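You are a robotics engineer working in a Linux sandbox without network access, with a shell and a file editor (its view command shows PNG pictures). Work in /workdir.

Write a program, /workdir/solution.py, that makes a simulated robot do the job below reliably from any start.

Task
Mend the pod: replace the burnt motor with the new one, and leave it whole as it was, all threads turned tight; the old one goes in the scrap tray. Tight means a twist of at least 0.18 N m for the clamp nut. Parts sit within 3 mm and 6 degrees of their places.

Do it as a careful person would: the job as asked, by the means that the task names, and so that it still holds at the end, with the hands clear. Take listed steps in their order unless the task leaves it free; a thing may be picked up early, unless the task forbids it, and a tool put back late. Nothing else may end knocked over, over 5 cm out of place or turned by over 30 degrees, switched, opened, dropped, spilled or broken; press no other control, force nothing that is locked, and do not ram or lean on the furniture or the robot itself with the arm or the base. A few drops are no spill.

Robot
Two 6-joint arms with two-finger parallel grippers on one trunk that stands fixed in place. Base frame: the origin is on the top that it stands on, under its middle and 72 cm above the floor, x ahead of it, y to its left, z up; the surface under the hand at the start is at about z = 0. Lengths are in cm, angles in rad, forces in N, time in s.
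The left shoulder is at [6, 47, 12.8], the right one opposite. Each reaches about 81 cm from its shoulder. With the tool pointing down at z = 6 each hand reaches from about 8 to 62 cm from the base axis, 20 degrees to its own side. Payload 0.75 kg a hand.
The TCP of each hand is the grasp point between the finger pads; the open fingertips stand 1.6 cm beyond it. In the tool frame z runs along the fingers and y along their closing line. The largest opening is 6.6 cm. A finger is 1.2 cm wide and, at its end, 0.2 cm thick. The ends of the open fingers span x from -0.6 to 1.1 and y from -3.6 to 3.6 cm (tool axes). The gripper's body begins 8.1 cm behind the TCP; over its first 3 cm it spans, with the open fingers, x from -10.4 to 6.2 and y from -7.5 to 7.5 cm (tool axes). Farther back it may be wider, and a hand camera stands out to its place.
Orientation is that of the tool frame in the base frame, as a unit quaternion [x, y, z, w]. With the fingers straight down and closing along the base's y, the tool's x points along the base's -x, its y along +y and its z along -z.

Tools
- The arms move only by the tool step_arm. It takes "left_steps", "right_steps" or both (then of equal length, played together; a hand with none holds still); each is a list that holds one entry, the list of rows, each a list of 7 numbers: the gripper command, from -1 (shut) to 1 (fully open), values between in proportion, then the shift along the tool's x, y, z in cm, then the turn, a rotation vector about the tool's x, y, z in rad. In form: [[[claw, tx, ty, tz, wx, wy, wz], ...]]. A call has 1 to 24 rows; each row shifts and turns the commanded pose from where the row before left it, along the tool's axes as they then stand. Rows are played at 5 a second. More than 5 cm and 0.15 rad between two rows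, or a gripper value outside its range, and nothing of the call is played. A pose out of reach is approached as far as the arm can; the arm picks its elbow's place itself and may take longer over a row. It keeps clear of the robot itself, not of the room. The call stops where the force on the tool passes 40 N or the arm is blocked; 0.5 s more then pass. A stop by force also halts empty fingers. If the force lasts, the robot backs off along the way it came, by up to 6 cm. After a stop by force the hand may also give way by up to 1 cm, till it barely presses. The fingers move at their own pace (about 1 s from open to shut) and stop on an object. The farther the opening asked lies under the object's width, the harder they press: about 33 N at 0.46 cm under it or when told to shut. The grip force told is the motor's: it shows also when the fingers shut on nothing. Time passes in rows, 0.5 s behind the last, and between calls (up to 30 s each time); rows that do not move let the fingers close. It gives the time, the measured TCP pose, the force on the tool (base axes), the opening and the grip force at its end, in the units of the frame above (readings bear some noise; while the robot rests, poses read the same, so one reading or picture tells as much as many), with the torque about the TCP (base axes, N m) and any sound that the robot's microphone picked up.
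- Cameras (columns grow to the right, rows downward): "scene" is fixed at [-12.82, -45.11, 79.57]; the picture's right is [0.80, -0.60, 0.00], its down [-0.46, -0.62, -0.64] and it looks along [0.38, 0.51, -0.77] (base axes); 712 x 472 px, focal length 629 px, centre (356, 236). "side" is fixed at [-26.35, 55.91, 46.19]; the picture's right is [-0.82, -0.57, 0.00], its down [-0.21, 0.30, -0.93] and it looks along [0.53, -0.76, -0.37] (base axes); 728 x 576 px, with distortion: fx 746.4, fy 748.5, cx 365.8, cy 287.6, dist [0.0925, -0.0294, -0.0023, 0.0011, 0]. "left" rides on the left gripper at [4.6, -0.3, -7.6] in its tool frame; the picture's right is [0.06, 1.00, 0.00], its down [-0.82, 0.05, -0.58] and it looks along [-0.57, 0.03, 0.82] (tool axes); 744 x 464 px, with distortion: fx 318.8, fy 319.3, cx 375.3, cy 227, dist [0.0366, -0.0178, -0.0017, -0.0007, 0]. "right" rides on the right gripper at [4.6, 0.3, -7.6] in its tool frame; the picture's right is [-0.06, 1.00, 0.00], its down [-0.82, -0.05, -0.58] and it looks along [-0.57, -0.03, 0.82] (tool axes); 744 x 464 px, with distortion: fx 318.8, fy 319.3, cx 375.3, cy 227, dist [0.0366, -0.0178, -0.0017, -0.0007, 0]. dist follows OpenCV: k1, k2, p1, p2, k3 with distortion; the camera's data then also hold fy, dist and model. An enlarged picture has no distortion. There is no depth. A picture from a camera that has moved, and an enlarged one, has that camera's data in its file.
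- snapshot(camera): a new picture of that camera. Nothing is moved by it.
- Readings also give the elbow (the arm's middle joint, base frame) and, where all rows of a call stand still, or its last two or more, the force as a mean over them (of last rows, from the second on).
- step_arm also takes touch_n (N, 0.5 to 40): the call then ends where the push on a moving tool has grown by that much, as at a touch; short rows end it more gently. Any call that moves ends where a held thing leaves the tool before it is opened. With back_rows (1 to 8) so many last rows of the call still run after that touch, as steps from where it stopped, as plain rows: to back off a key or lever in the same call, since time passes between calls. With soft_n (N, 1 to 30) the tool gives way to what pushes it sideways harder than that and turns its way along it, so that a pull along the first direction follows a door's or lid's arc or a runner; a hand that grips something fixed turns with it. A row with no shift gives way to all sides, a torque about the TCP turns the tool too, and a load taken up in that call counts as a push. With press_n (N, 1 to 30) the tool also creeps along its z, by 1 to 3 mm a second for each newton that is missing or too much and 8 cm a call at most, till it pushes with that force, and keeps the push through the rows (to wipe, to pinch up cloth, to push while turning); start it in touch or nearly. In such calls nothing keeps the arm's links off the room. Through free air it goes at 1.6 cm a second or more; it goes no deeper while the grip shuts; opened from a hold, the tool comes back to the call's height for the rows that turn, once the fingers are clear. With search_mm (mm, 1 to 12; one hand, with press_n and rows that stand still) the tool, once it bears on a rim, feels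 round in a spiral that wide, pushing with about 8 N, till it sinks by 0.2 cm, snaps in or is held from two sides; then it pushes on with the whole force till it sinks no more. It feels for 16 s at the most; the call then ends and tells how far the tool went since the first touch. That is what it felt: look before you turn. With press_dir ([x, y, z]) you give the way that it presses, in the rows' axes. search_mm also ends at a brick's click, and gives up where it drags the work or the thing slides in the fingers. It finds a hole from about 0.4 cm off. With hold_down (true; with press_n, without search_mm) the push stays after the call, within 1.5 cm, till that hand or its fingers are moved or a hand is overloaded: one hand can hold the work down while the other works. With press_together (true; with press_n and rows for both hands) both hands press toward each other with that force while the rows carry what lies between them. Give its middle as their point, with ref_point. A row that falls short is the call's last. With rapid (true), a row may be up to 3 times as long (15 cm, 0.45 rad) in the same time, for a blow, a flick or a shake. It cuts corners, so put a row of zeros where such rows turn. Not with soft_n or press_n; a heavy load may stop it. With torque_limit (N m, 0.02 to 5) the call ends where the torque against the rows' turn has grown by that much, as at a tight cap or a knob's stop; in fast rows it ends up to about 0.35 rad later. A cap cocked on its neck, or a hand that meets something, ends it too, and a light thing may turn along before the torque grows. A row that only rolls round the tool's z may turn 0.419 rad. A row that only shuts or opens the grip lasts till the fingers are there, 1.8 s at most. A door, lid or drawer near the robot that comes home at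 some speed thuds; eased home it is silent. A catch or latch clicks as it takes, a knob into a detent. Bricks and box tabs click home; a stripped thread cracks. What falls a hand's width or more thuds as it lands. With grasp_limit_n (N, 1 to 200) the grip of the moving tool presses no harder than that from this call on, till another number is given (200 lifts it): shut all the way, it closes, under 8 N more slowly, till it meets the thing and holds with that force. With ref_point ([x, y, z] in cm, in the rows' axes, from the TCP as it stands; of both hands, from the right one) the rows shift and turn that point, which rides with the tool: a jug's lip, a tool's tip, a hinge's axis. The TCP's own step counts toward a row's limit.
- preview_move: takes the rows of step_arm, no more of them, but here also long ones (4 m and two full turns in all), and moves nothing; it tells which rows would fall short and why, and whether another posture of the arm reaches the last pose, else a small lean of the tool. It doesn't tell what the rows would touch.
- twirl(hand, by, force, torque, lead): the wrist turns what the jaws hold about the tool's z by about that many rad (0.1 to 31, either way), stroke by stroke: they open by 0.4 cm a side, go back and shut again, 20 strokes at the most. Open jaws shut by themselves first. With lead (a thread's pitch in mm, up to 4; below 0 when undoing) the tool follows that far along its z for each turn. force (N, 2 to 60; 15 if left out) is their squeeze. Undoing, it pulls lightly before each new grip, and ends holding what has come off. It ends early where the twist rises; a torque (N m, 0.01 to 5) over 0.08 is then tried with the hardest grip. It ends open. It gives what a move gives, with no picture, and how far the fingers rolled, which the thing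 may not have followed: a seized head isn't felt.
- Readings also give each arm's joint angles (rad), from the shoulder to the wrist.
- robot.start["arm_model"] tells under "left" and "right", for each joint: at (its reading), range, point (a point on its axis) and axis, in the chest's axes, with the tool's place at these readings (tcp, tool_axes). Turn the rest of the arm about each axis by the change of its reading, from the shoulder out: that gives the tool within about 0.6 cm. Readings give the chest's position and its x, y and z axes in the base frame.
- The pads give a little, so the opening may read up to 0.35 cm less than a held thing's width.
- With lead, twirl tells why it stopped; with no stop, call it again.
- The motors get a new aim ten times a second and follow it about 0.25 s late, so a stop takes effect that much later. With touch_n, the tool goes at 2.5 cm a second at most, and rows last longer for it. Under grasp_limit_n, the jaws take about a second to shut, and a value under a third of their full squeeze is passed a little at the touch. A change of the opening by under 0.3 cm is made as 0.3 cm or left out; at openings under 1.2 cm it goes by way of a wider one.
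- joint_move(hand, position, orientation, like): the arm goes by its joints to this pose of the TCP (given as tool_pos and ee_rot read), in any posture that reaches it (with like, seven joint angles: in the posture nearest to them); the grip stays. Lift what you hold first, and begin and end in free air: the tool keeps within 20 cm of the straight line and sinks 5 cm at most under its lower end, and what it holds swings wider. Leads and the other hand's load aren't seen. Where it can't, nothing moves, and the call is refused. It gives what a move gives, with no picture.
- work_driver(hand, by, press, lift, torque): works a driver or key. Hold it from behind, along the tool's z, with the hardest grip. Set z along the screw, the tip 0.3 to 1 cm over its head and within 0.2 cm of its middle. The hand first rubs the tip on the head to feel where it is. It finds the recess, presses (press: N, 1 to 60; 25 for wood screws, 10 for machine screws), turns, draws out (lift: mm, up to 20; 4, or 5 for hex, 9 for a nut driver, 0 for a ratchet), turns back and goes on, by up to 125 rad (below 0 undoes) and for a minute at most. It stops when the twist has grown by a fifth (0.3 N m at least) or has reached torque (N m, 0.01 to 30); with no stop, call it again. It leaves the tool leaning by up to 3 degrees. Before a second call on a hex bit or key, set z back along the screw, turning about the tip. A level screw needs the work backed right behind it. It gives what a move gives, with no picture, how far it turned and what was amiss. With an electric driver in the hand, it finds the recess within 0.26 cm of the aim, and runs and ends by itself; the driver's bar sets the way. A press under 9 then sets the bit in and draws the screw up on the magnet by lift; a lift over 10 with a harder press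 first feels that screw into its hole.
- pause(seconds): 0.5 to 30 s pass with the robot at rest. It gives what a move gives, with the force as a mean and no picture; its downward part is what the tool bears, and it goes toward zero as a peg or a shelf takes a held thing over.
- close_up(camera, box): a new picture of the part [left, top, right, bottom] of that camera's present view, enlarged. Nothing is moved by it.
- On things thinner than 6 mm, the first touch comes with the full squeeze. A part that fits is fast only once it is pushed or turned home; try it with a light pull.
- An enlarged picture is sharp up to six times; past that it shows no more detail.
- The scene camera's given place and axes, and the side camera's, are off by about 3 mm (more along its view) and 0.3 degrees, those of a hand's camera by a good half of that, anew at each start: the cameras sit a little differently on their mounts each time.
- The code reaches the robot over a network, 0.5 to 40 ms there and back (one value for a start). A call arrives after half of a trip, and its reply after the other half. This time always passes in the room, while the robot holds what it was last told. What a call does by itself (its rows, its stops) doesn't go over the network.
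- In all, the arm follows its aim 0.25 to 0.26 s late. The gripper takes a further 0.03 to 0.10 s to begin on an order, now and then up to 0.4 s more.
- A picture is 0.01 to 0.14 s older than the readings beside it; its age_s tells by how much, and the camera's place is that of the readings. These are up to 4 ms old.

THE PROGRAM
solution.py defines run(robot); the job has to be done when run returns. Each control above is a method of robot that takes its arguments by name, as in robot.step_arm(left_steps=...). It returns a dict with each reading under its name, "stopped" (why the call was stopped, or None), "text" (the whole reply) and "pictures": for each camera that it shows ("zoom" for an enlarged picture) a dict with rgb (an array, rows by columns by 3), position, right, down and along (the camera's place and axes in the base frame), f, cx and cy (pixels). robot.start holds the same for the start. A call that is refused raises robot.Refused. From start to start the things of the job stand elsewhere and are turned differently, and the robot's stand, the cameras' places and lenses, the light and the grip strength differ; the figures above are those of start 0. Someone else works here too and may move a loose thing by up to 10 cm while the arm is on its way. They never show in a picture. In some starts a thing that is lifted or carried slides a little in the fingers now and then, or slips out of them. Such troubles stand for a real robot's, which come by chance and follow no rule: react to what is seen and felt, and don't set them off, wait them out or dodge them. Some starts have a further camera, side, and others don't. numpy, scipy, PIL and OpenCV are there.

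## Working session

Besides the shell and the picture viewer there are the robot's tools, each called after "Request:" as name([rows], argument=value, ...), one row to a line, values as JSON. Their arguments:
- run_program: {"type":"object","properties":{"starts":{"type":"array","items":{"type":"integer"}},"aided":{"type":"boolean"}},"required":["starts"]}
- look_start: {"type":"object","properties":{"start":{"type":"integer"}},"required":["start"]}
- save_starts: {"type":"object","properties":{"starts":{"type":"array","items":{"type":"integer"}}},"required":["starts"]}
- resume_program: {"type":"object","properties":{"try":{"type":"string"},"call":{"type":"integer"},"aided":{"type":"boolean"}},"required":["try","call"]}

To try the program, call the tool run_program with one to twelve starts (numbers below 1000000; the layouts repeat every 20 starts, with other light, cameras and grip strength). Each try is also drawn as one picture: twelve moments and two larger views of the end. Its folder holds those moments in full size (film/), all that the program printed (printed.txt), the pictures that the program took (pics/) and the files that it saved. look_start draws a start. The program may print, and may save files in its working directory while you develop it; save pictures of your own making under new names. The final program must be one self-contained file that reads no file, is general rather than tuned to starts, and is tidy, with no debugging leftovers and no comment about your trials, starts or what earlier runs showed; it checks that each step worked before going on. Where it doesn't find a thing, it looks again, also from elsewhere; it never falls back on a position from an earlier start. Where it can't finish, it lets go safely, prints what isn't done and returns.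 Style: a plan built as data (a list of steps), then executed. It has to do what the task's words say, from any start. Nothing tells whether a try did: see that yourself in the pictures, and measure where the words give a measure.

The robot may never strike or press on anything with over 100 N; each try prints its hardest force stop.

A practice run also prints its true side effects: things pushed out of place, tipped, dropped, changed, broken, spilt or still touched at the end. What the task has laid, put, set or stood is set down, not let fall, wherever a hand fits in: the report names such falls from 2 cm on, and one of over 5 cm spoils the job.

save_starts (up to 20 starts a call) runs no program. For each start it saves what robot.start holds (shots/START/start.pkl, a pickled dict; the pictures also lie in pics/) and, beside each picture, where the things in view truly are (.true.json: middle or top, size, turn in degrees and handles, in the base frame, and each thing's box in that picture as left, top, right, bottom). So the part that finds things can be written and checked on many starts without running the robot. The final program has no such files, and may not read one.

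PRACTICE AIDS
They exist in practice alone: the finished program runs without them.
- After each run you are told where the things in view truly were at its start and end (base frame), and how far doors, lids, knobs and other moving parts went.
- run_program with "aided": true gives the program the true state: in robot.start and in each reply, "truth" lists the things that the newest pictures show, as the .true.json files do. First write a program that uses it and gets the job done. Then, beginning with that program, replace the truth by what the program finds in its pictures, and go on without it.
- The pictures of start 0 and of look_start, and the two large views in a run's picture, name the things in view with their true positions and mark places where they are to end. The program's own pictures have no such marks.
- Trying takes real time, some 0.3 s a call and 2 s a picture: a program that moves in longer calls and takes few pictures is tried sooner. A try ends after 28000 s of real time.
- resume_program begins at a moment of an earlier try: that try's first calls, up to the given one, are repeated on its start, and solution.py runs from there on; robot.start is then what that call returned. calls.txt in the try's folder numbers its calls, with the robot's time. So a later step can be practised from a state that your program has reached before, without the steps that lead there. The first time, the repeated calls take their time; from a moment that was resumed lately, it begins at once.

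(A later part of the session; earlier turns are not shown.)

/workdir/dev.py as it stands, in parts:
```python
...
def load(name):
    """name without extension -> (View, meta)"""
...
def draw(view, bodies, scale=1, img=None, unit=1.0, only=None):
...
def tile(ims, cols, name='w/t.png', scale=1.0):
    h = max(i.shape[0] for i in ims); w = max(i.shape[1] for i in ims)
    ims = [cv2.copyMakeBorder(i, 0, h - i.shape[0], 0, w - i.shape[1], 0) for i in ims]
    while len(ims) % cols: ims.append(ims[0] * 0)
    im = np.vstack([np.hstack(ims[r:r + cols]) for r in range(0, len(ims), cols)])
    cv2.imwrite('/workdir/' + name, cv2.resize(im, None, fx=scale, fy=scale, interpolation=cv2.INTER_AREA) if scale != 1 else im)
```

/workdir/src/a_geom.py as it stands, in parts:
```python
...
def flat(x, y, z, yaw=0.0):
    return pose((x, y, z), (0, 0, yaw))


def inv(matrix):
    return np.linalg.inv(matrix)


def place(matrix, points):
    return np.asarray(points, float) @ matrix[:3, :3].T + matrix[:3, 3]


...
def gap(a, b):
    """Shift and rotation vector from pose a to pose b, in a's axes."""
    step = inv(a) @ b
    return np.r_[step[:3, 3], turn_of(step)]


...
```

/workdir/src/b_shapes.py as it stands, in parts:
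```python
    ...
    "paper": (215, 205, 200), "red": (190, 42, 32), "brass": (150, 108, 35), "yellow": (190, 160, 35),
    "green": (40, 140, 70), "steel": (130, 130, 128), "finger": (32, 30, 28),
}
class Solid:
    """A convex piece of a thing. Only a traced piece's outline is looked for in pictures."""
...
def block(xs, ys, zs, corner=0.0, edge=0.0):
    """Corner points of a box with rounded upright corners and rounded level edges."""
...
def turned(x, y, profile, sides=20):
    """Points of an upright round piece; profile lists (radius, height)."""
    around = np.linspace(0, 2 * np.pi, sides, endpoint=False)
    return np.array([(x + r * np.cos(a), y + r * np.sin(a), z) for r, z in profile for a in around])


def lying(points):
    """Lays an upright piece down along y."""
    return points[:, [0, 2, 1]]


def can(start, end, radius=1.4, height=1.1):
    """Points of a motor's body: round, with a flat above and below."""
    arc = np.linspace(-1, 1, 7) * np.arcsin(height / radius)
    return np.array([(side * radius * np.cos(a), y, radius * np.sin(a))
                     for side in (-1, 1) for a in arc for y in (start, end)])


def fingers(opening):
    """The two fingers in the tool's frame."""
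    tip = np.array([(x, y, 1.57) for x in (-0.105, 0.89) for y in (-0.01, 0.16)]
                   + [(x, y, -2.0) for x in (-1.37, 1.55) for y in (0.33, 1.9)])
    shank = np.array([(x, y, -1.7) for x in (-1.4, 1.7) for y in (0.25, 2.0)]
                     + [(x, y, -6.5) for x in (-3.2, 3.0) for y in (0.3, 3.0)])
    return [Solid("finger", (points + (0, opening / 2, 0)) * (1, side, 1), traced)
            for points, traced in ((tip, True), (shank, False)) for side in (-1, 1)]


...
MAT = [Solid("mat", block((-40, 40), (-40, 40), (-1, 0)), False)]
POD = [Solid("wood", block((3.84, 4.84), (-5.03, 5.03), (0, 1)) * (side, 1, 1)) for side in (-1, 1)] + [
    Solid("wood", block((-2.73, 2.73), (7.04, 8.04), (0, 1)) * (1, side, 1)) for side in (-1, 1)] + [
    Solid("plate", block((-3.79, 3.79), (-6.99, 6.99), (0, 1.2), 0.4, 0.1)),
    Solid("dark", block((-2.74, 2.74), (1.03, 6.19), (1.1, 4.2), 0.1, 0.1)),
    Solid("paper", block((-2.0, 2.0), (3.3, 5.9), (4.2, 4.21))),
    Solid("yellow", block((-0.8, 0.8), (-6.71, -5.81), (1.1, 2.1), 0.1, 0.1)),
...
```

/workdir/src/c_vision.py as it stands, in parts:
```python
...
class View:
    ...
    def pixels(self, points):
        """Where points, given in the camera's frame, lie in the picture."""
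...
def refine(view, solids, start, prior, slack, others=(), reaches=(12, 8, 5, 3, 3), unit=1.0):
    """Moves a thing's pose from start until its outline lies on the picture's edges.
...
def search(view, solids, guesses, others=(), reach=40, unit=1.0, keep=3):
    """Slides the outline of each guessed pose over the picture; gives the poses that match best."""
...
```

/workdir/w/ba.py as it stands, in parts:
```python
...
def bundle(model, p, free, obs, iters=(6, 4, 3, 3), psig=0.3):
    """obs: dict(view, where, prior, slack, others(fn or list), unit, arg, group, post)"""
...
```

View /workdir/w/t.png

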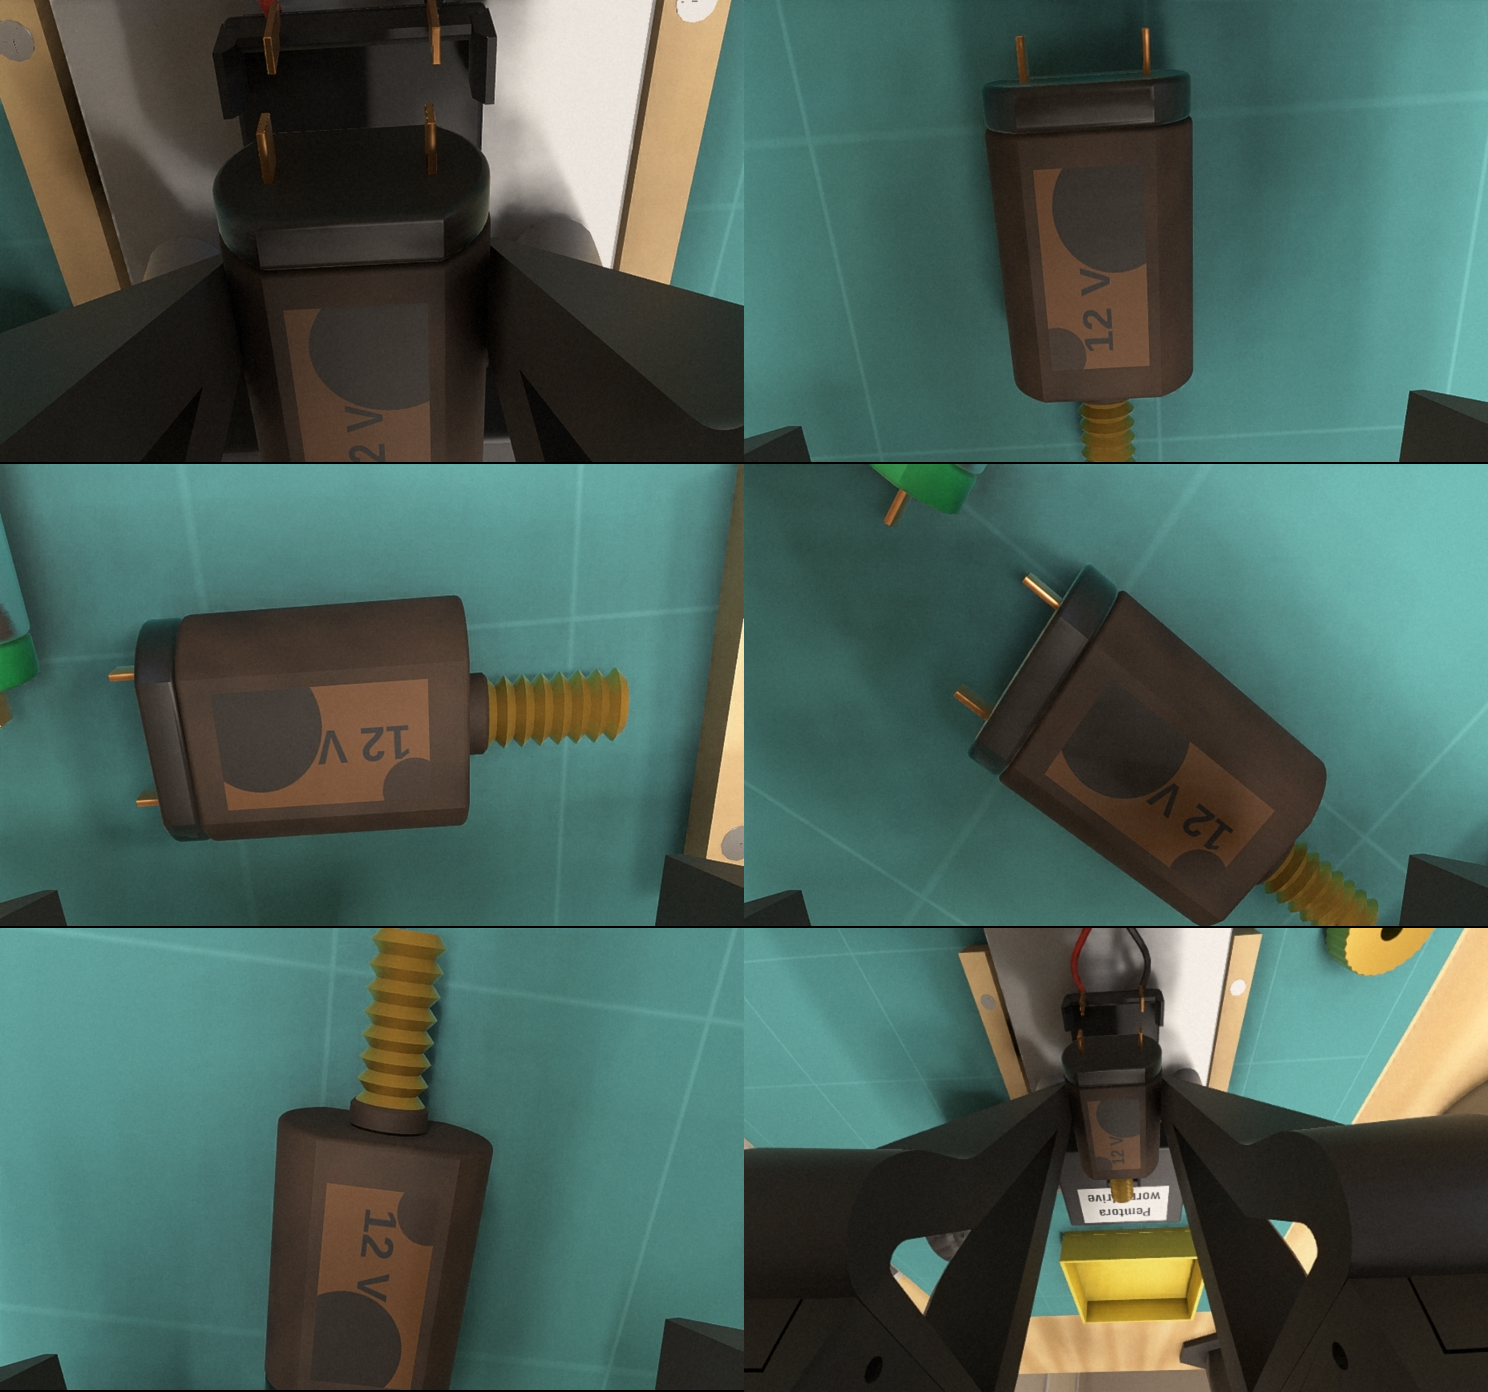

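```bash
cd /workdir && python3 - <<'E'
s=open('src/b_shapes.py').read()
s=s.replace('''"green": (40, 140, 70),''','''"green": (40, 140, 70), "burnt": (70, 52, 45), "scorch": (115, 72, 45),''')
open('src/b_shapes.py','w').write(s)
E
cat > w/m4.py <<'E'
exec(open('/workdir/w/ba.py').read())
Q0 = dict(c0=-2.8, c1=-2.3, c2=1.05, lx=0.71, l0=-1.92, l1=0.72, w0=1.4, w1=3.3, wr=0.42, r=1.4, gr=1.38, gf=1.09, f=1.1)
def motor(p, arg=None):
    up = (0, 0, 1.1); new = arg == 'new'
    return [Solid('green' if new else 'dark', can(p['c0'], p['c1'], p['gr'], p['gf']) + up), Solid('steel' if new else 'burnt', can(p['c1'], p['c2'], p['r'], p['f']) + up, not new),
            Solid('paper' if new else 'scorch', block((-p['lx'], p['lx']), (p['l0'], p['l1']), (2.2, 2.21))),
            Solid('steel' if new else 'burnt', lying(turned(0, 1.1, [(0.45, p['c2']), (0.45, p['w0'])])), False),
            Solid('brass', lying(turned(0, 1.1, [(p['wr'], p['w0']), (p['wr'], p['w1'])])))]
obs = []
for run, ns, arg, W in (('013', (30, 31, 34, 35, 37, 38, 40, 41), 'burnt', flat(-0.2, -12.8, 0)), ('012', (63, 64, 66, 67, 69, 70, 72, 73, 75, 76), 'new', flat(-3.8, -18.5, 0, np.pi / 2))):
    for i, n in enumerate(ns):
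        v, d = load('runs/%s_start0/p%04d' % (run, n)); u = 1.6 if i % 2 else 1
        dz = load('runs/%s_start0/p%04d' % (run, ns[i | 1]))[1]; pr = dz['pod'] @ W
        oth = [(fingers(d['opening']), inv(d['mount'])), (MAT, pr)]
        if i % 2 == 0:
            w = search(v, motor(Q0, arg), [pr], oth, keep=1, unit=u, reach=15)[0]; w = refine(v, motor(Q0, arg), w, pr, [.4, .4, .1, .015, .015, .03], oth).where
        obs.append(dict(view=v, where=w, prior=pr, slack=[.4, .4, .08, .012, .012, .03], unit=u, arg=arg, group=(run, i // 2), others=oth))
p = bundle(motor, Q0, [k for k in Q0 if k not in ('w1', 'r')], obs, (8, 6, 5, 4, 3, 3, 2, 2))
for o in obs[::2]: print(gap(o['prior'], o['where']))
tile([draw(o['view'], [(motor(p, o['arg']), o['where'])] + o['others'], unit=1.6, only=[0]) for o in obs[1::2]], 3, scale=0.8)
E
python3 w/m4.py
```

```text
reach 8 share 0.591
reach 6 share 0.737
reach 5 share 0.753
reach 4 share 0.753
reach 3 share 0.758
reach 3 share 0.759
reach 2 share 0.763
reach 2 share 0.637
c0=-2.736(0.011), c1=-2.248(0.012), c2=1.194(0.010), lx=0.705(0.002), l0=-1.911(0.013), l1=0.722(0.011), w0=1.501(0.014), wr=0.395(0.005), gr=1.377(0.004), gf=1.111(0.015), f=1.109(0.022)
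[ 0.066  0.056 -0.065  0.021  0.003 -0.007]
[-0.017  0.012  0.011 -0.006  0.009 -0.005]
[ 0.038  0.002 -0.049 -0.001  0.007 -0.008]
[0.045 0.119 0.009 0.002 0.002 0.   ]
[-0.062 -0.247  0.075  0.001  0.003  0.014]
[-0.067 -0.236  0.035  0.006  0.009  0.011]
[-0.046 -0.313  0.044  0.004 -0.001  0.006]
[-0.004 -0.316  0.022  0.01  -0.001  0.008]
[ 0.032 -0.237  0.011  0.031 -0.002  0.01 ]
```

View /workdir/w/t.png

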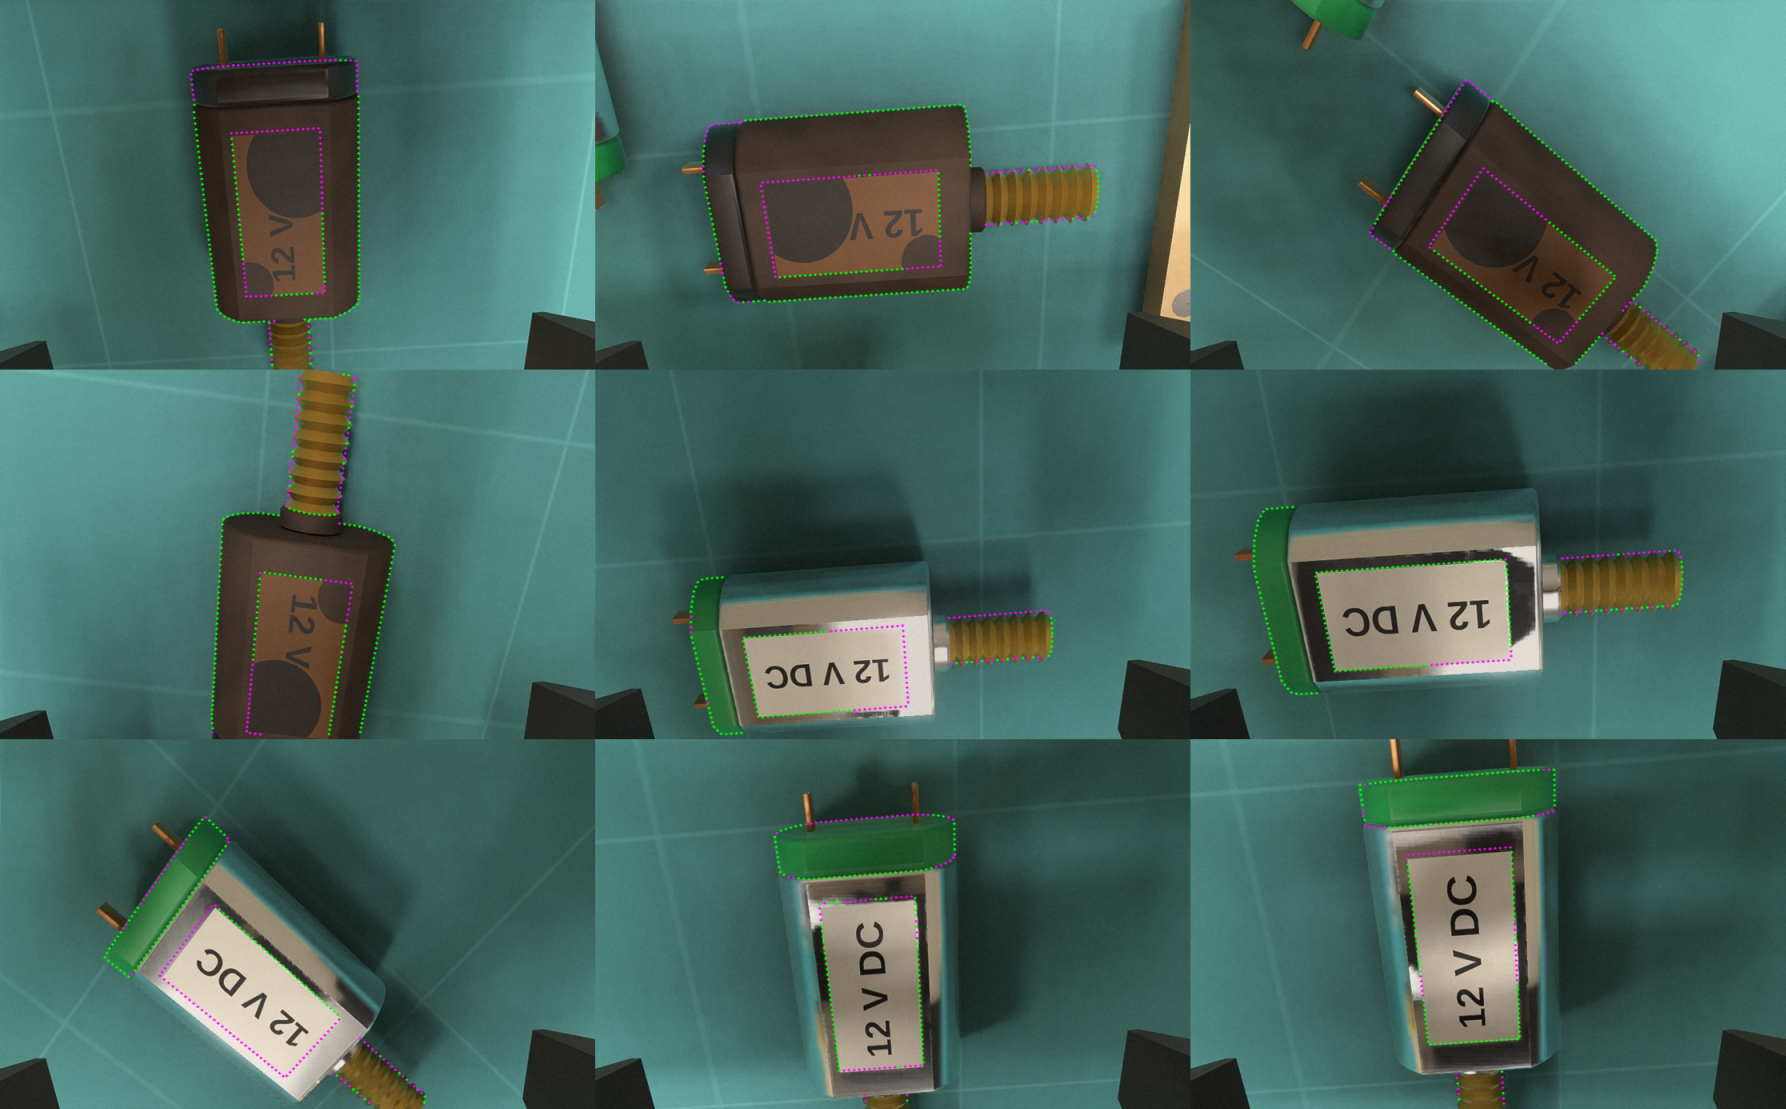

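```bash
cd /workdir && cat >> dev.py <<'E'
def wire(view, bodies, scale=1, img=None, col=(0, 255, 255)):
    im = cv2.resize(view.raw[:, :, ::-1], None, fx=scale, fy=scale, interpolation=cv2.INTER_CUBIC) if img is None else img
    for solids, w in bodies:
        for s in solids:
            P = place(w, s.points)
            if P[:, 2].min() < 1: continue
            px = (view.pixels(P) + 0.5) * scale - 0.5
            cv2.polylines(im, [np.round(cv2.convexHull(px.astype(np.float32)) * 8).astype(np.int32)], True, col, 1, cv2.LINE_AA, 3)
    return im
E
cat > w/m5.py <<'E'
exec(open('/workdir/w/ba.py').read())
Q0 = dict(gx=1.68, gi=1.45, gz=2.55, r0=-3.7, r1=-2.75, f0=-0.15, f1=0.9, fx=1.55, wz=2.4)
def cradle(p, arg=None):
    S = [s for s in POD if s.traced]
    S = [Solid(s.colour, s.points) for s in S]
    for side in (-1, 1):
        S += [Solid('dark', block((p['gi'], p['gx']), (p['r0'], p['r1']), (1.1, p['gz'])) * (side, 1, 1)), Solid('dark', block((p['gi'], p['gx']), (p['f0'], p['f1']), (1.1, p['gz'])) * (side, 1, 1))]
    S += [Solid('dark', block((-p['fx'], p['fx']), (p['r0'], p['f1']), (1.1, 1.4))), Solid('dark', block((-p['gi'], p['gi']), (p['r0'], p['r0'] + 0.22), (1.1, p['wz'])))]
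    return S + [Solid(s.colour, s.points, False) for s in POD[9:]]
obs = []
for run, ns in (('013', (47, 48, 51, 52, 54, 55, 58, 59)),):
    for i, n in enumerate(ns):
        v, d = load('runs/%s_start0/p%04d' % (run, n)); u = 1.6 if i % 2 else 1
        pr = load('runs/%s_start0/p%04d' % (run, ns[i & ~1]))[1]['pod']
        oth = [(fingers(d['opening']), inv(d['mount'])), (MAT, pr)]
        obs.append(dict(view=v, where=pr, prior=pr, slack=[.05, .05, .05, .005, .005, .005], unit=u, group=(run, i // 2), others=oth))
p = bundle(cradle, Q0, [k for k in Q0 if k != 'gi'], obs, (6, 5, 4, 3, 3, 2, 2))
pins = [Solid('steel', turned(x, 0, [(r, z), (r, z + .01)])) for x, top in ((-2.8, 4.75), (2.8, 5.2)) for r, z in ((0.55, 3.55), (0.15, top))]
tile([wire(o['view'], [(cradle(p)[8:14] + pins, o['where'])]) for o in obs[1::2]], 2)
E
python3 w/m5.py
```

```text
reach 6 share 0.596
reach 5 share 0.692
reach 4 share 0.74
reach 3 share 0.741
reach 3 share 0.738
reach 2 share 0.737
reach 2 share 0.728
gx=1.702(0.003), gz=2.476(0.035), r0=-3.694(0.007), r1=-2.814(0.011), f0=-0.187(0.008), f1=0.919(0.008), fx=1.607(0.003), wz=1.952(0.027)
```

View /workdir/w/t.png

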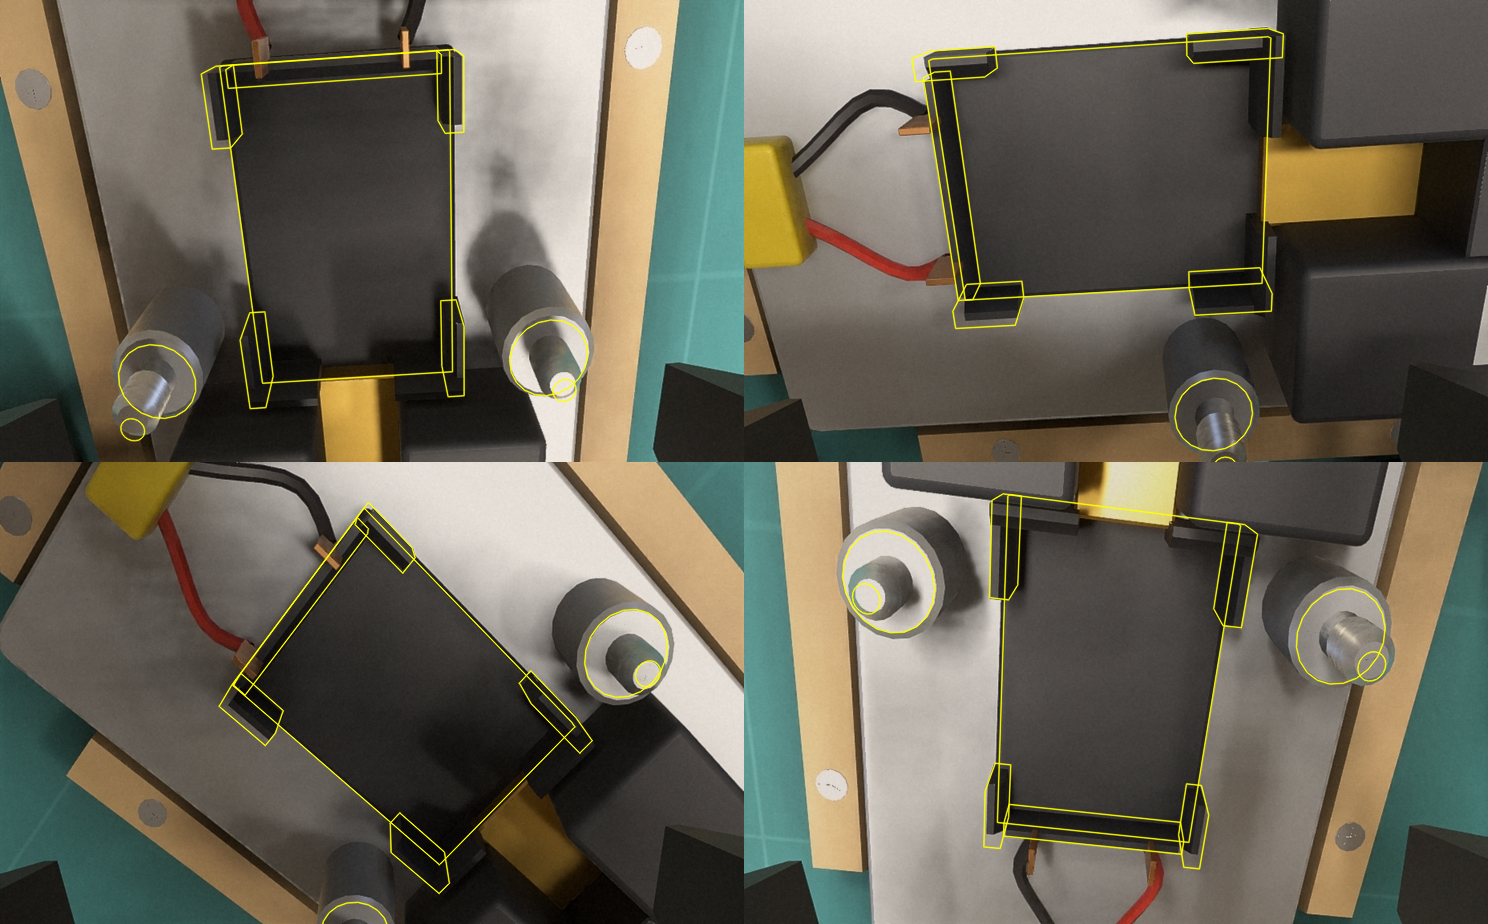

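```bash
cd /workdir && python3 - <<'E'
s=open('src/b_shapes.py').read()
i=s.index("def can(")
j=s.index("def fingers(")
s=s[:i]+'''def can(profile):
    """Points of a motor's body along y: round, with a flat above and below; profile lists (y, inset)."""
    arc = np.linspace(-1, 1, 7) * np.arcsin(1.1 / 1.4)
    return np.array([(side * (1.4 - inset) * np.cos(a), y, 1.1 + (1.4 - inset) * np.sin(a))
                     for side in (-1, 1) for a in arc for y, inset in profile])


def mirrored(colour, points, traced=True, axis=0):
    return [Solid(colour, points * np.where(np.arange(3) == axis, side, 1), traced) for side in (-1, 1)]


def motor(cap, body, label):
    return [Solid(cap, can([(-2.8, 0.13), (-2.7, 0.02), (-2.25, 0.02)])),
            Solid(body, can([(-2.25, 0), (1.2, 0)]), body != "steel"),
            Solid(label, block((-0.7, 0.7), (-1.91, 0.71), (2.2, 2.21))),
            Solid(body, lying(turned(0, 1.1, [(0.45, 1.2), (0.45, 1.5)], 8)), False),
            Solid("brass", lying(turned(0, 1.1, [(0.4, 1.5), (0.4, 3.3)], 12)))]


'''+s[j:]
i=s.index("    return [Solid(\"finger\", (points")
s=s[:i]+'''    apart = (0, opening / 2, 0)
    return mirrored("finger", tip + apart, True, 1) + mirrored("finger", shank + apart, False, 1)


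# The pod's frame stands on the mat under the middle of the clamp; y runs along the motor to the gearbox.
MAT = [Solid("mat", block((-40, 40), (-40, 40), (-1, 0)), False)]
POD = [*mirrored("wood", block((3.84, 4.84), (-5.03, 5.03), (0, 1))),
       *mirrored("wood", block((-2.73, 2.73), (7.04, 8.04), (0, 1)), axis=1),
       Solid("plate", block((-3.79, 3.79), (-6.99, 6.99), (0, 1.2), 0.4, 0.1)),
       *mirrored("dark", block((0.7, 2.74), (1.03, 6.19), (1.1, 4.2), 0.1, 0.1)),
       Solid("dark", block((-0.7, 0.7), (3.1, 6.19), (1.1, 4.19)), False),
       Solid("paper", block((-2.0, 2.0), (3.3, 5.9), (4.2, 4.21))),
       Solid("yellow", block((-0.8, 0.8), (-6.71, -5.81), (1.1, 2.1), 0.1, 0.1)),
       Solid("dark", block((-1.6, 1.6), (-3.7, 1.1), (1.1, 1.4))),
       Solid("dark", block((-1.45, 1.45), (-3.68, -3.45), (1.1, 2.05))),
       *mirrored("dark", block((1.45, 1.7), (-3.55, -2.8), (1.1, 2.48))),
       *mirrored("dark", block((1.45, 1.7), (-0.19, 0.92), (1.1, 2.48))),
       *mirrored("steel", turned(2.8, 0, [(0.65, 1.1), (0.65, 3.5)], 10), False),
       Solid("steel", turned(-2.8, 0, [(0.27, 3.5), (0.27, 4.5), (0.15, 4.75)], 8), False),
       Solid("steel", turned(2.8, 0, [(0.3, 3.5), (0.3, 4.85), (0.17, 5.0)], 8), False),
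       Solid("dark", turned(3.45, 4.0, [(3.25, 5.4), (3.25, 7.8)], 12)[:, ::-1], False),
       Solid("steel", turned(3.45, 4.0, [(0.3, 2.7), (0.3, 5.4)], 6)[:, ::-1], False)]

# Each part's frame lies in the middle of its underside.
NUT = [Solid("brass", turned(0, 0, [(1.27, 1.49), (1.27, 1.5)], 32)),
       Solid("olive", turned(0, 0, [(1.27, 0), (1.27, 1.49)], 32), False),
       Solid("dark", turned(0, 0, [(0.31, 1.5), (0.31, 1.51)], 12))]
CLAMP = [Solid("red", block((-3.7, 3.7), (-1, 1), (0, 0.6), 0.4, 0.08)),
         Solid("red", block((-1.29, 1.29), (-1, 1), (0.4, 1.4), 0.12, 0.12)),
         *mirrored("dark", turned(2.8, 0, [(0.34, 0.6), (0.34, 0.61)], 12))]
TRAY = [Solid("yellow", block((-5.3, 5.3), (-6.3, 6.3), (0, 2.4)))]

SHAPES = {"pod": POD, "tray": TRAY, "nut": NUT, "clamp": CLAMP,
          "burnt motor": motor("dark", "burnt", "scorch"), "new motor": motor("green", "steel", "paper")}
SEATS = {"nut": flat(2.8, 0, 4.2), "clamp": flat(0, 0, 3.6),
         "burnt motor": flat(0, -0.6, 1.4), "new motor": flat(0, -0.6, 1.4)}
'''
s=s.replace('"burnt": (70, 52, 45),','"olive": (90, 95, 50), "burnt": (70, 52, 45),')
open('src/b_shapes.py','w').write(s)
E
cat > w/t1.py <<'E'
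exec(open('/workdir/dev.py').read())
import time
ims=[]
for f in sorted(glob.glob('runs/00[89]_start0/p0*.pkl')+glob.glob('runs/01[0-3]_start0/p0*.pkl')):
    v,d=load(f[:-4])
    if d['cam']!='right' or 'error' not in d: continue
    t0=time.time()
    pr=d['pod']; on=d['on']; F=(fingers(d['opening']),inv(d['mount']))
    oth=[F,(MAT,pr)]+[(SHAPES[n],pr@SEATS[n]) for n in on]+([(SHAPES[d['held'][0]],inv(d['mount'])@d['held'][1])] if d['held'] else [])
    p=refine(v,POD,pr,pr,[1,1,1,.1,.1,.1],oth,(5,3,3))
    if p.count<110: continue
    g=gap(pr,p.where); line='%s %-10s pod %.2f n%d d%s %s'%(f[5:8]+f[-9:-4],d['tag'],p.share,p.count,g[:3].round(2),np.degrees(g[3:]).round(1))
    name={'008':'nut','009':'nut' if d['tag']=='first' else 'clamp','010':'clamp','011':'burnt motor','012':'burnt motor','013':'burnt motor'}[f[5:8]]
    if name in on or name=='nut':
        q=p.where@SEATS[name]
        if name=='nut':
            z=[t for t in d['truth'] if t['name']=='clamp nut' and 'centre' in t][0]['centre'][2]; q=q@flat(0,0,z-6.9)
        oth=[F,(MAT,p.where),(POD,p.where)]+[(SHAPES[n],p.where@SEATS[n]) for n in on if n!=name]
        r=refine(v,SHAPES[name],q,q,[.5,.5,.5,.05,.05,.001 if name=='nut' else .05],oth,(6,4,3,3)); g=gap(q,r.where)
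        line+=' | %s %.2f n%d d%s %s sd %s %s'%(name,r.share,r.count,g[:3].round(2),np.degrees(g[3:]).round(1),r.spread[:3].round(2),np.degrees(r.spread[3:]).round(1))
        if f[5:8]+f[-9:-4] in ('008p0014','008p0162','010p0015','011p0023','013p0007','009p0041'): ims.append(draw(v,[(SHAPES[name],r.where)]+oth,2,only=[0,3])[0:620,400:1100])
    print(line,'%.2fs'%(time.time()-t0))
tile(ims,3)
E
python3 w/t1.py
```

```text
008p0004 first      pod 0.91 n256 d[-0.    0.01 -0.01] [-0.  0.  0.] | nut 0.50 n25 d[-0.02 -0.01  0.02] [0.  0.1 0. ] sd [0.08 0.15 0.22] [2.4 2.5 0.1] 0.08s
008p0008 above      pod 0.86 n253 d[ 0.  0. -0.] [-0. -0. -0.] | nut 0.46 n33 d[ 0.06  0.03 -0.11] [ 0.2  0.1 -0. ] sd [0.12 0.06 0.18] [2.6 2.7 0.1] 0.09s
008p0014 at         pod 0.80 n235 d[ 0.  0. -0.] [-0.  0.  0.] | nut 0.51 n40 d[-0.    0.02 -0.01] [ 0.1 -0.1  0. ] sd [0.08 0.05 0.1 ] [2.1 2.4 0.1] 0.14s
008p0043 at         pod 0.84 n252 d[ 0.  0. -0.] [-0. -0. -0.] | nut 0.50 n39 d[-0.06  0.03  0.04] [-0.4 -0.1 -0. ] sd [0.09 0.05 0.11] [2.2 2.6 0.1] 0.09s
008p0062 at         pod 0.84 n256 d[ 0.  0. -0.] [-0.  0.  0.] | nut 0.50 n40 d[-0.08  0.02  0.07] [-0.1 -0.4 -0. ] sd [0.09 0.05 0.1 ] [2.2 2.5 0.1] 0.09s
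008p0092 at         pod 0.84 n244 d[0. 0. 0.] [ 0. -0.  0.] | nut 0.57 n45 d[-0.03  0.01 -0.02] [ 0.  -0.5 -0. ] sd [0.08 0.05 0.1 ] [2.1 2.3 0.1] 0.09s
008p0113 at         pod 0.83 n259 d[ 0.  0. -0.] [-0. -0. -0.] | nut 0.59 n46 d[ 0.    0.02 -0.07] [-0.1  0.1 -0. ] sd [0.09 0.05 0.11] [2.  2.1 0.1] 0.09s
008p0143 at         pod 0.79 n222 d[ 0.  0. -0.] [-0.  -0.1 -0. ] | nut 0.51 n41 d[-0.03  0.02 -0.01] [-0.2 -0.4 -0. ] sd [0.09 0.05 0.1 ] [2.2 2.5 0.1] 0.09s
008p0162 at         pod 0.80 n253 d[-0.  0. -0.] [0.  0.1 0. ] | nut 0.62 n49 d[-0.02  0.04 -0.05] [ 0.  -0.4 -0. ] sd [0.08 0.04 0.09] [2.  2.1 0.1] 0.12s
008p0174 end        pod 0.83 n260 d[ 0.01  0.   -0.  ] [-0.  -0.2 -0. ] | nut 0.61 n48 d[ 0.05  0.05 -0.04] [-0.1 -0.3 -0. ] sd [0.08 0.04 0.1 ] [1.9 2.1 0.1] 0.09s
009p0002 first      pod 0.81 n257 d[ 0.  0. -0.] [-0.  -0.1 -0. ] | nut 0.62 n49 d[ 0.06  0.05 -0.05] [-0.1 -0.2 -0. ] sd [0.08 0.04 0.1 ] [1.9 2.2 0.1] 0.09s
009p0010 lifted     pod 0.79 n242 d[-0.01  0.    0.  ] [0.  0.2 0. ] | clamp 0.56 n57 d[ 0.02  0.   -0.05] [-0.4 -0.2 -0.2] sd [0.06 0.04 0.08] [1.7 2.4 0.6] 0.09s
009p0014 high       pod 0.78 n234 d[ 0.02  0.   -0.  ] [-0.  -0.3 -0.1] | clamp 0.54 n49 d[ 0.02  0.   -0.07] [-0.3 -0.2 -0.3] sd [0.07 0.04 0.11] [2.  2.6 0.7] 0.09s
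009p0041 over clamp pod 0.88 n276 d[-0. -0.  0.] [-0.  0. -0.] | clamp 0.90 n108 d[0.   0.01 0.  ] [-0.3  0.3 -0.1] sd [0.02 0.02 0.08] [1.1 1.4 0.2] 0.13s
010p0001 first      pod 0.88 n277 d[-0. -0.  0.] [ 0. -0. -0.] | clamp 0.91 n109 d[0.   0.01 0.  ] [-0.3  0.2 -0.1] sd [0.02 0.02 0.08] [1.1 1.3 0.2] 0.10s
010p0007 above      pod 0.89 n278 d[-0.  0.  0.] [ 0. -0. -0.] | clamp 0.93 n129 d[ 0.    0.01 -0.02] [-0.   0.1 -0. ] sd [0.01 0.01 0.06] [0.9 1.1 0.2] 0.11s
010p0015 at         pod 0.82 n242 d[-0. -0.  0.] [ 0. -0. -0.] | clamp 0.92 n136 d[ 0.   -0.   -0.02] [-0.5  0.  -0. ] sd [0.01 0.01 0.04] [0.8 0.8 0.2] 0.15s
010p0029 lifted     pod 0.87 n266 d[ 0. -0.  0.] [0. 0. 0.] 0.08s
010p0034 high       pod 0.90 n259 d[-0.  0. -0.] [0. 0. 0.] 0.06s
011p0016 over motor pod 0.77 n217 d[-0.  0. -0.] [ 0. -0. -0.] | burnt motor 0.60 n50 d[ 0.07 -0.02  0.04] [-0.8 -2.3  0.2] sd [0.05 0.15 0.24] [2.  1.4 0.7] 0.08s
011p0023 above motor pod 0.75 n228 d[-0.  0. -0.] [-0.   0.1  0.1] | burnt motor 0.47 n46 d[ 0.02 -0.01 -0.02] [-0.4 -1.4  0.3] sd [0.05 0.14 0.19] [1.5 1.3 0.8] 0.12s
012p0009 at         pod 0.70 n220 d[ 0.    0.03 -0.01] [-0.1 -0.1 -0. ] | burnt motor 0.46 n57 d[-0.03 -0.26  0.24] [-0.6  0.5  0.1] sd [0.03 0.06 0.06] [1.1 1.1 0.4] 0.09s
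012p0028 lifted     pod 0.84 n179 d[ 0.    0.01 -0.  ] [-0.  0.  0.] 0.05s
012p0043 over burnt pod 0.78 n111 d[ 0. -0.  0.] [ 0. -0.  0.] 0.04s
012p0046 empty      pod 0.73 n287 d[-0.    0.01 -0.01] [0.1 0.1 0.1] 0.05s
012p0050 empty      pod 0.78 n295 d[-0.  0. -0.] [ 0. -0. -0.] 0.05s
012p0054 empty      pod 0.76 n302 d[ 0.    0.   -0.01] [-0.1  0.  -0. ] 0.05s
012p0057 empty      pod 0.75 n263 d[-0.  0. -0.] [-0.1  0.  -0. ] 0.05s
012p0063 new        pod 0.72 n128 d[-0.  0.  0.] [ 0.1 -0.   0. ] 0.04s
012p0066 new        pod 0.67 n114 d[-0.   -0.05  0.01] [-0.1  0.2 -0.1] 0.04s
013p0004 above      pod 0.77 n187 d[ 0.    0.03 -0.  ] [-0.1 -0.1 -0.1] | burnt motor 0.49 n50 d[-0.09 -0.42  0.36] [-1.   0.8 -0.6] sd [0.03 0.09 0.08] [1.2 1.3 0.5] 0.09s
013p0007 at         pod 0.59 n158 d[ 0.  0. -0.] [ 0.  -0.1 -0.1] | burnt motor 0.57 n60 d[-0.06 -0.23  0.19] [-0.5  0.9 -0.7] sd [0.03 0.08 0.06] [1.2 1.2 0.6] 0.13s
013p0018 lifted     pod 0.85 n168 d[ 0.    0.02 -0.  ] [-0.2  0.1  0. ] 0.05s
013p0030 burnt      pod 0.69 n195 d[-0.   -0.    0.01] [-0.1 -0.  -0. ] 0.04s
013p0034 burnt      pod 0.79 n132 d[-0.1  -0.02  0.22] [1.1 0.9 0.4] 0.04s
013p0047 empty      pod 0.77 n305 d[-0. -0.  0.] [0.1 0.  0. ] 0.05s
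013p0051 empty      pod 0.74 n292 d[-0.   -0.    0.01] [0. 0. 0.] 0.05s
013p0054 empty      pod 0.71 n253 d[-0.01 -0.02  0.02] [-0.3 -0.1 -0.2] 0.05s
013p0058 empty      pod 0.81 n278 d[-0.    0.01  0.  ] [0. 0. 0.] 0.05s
```

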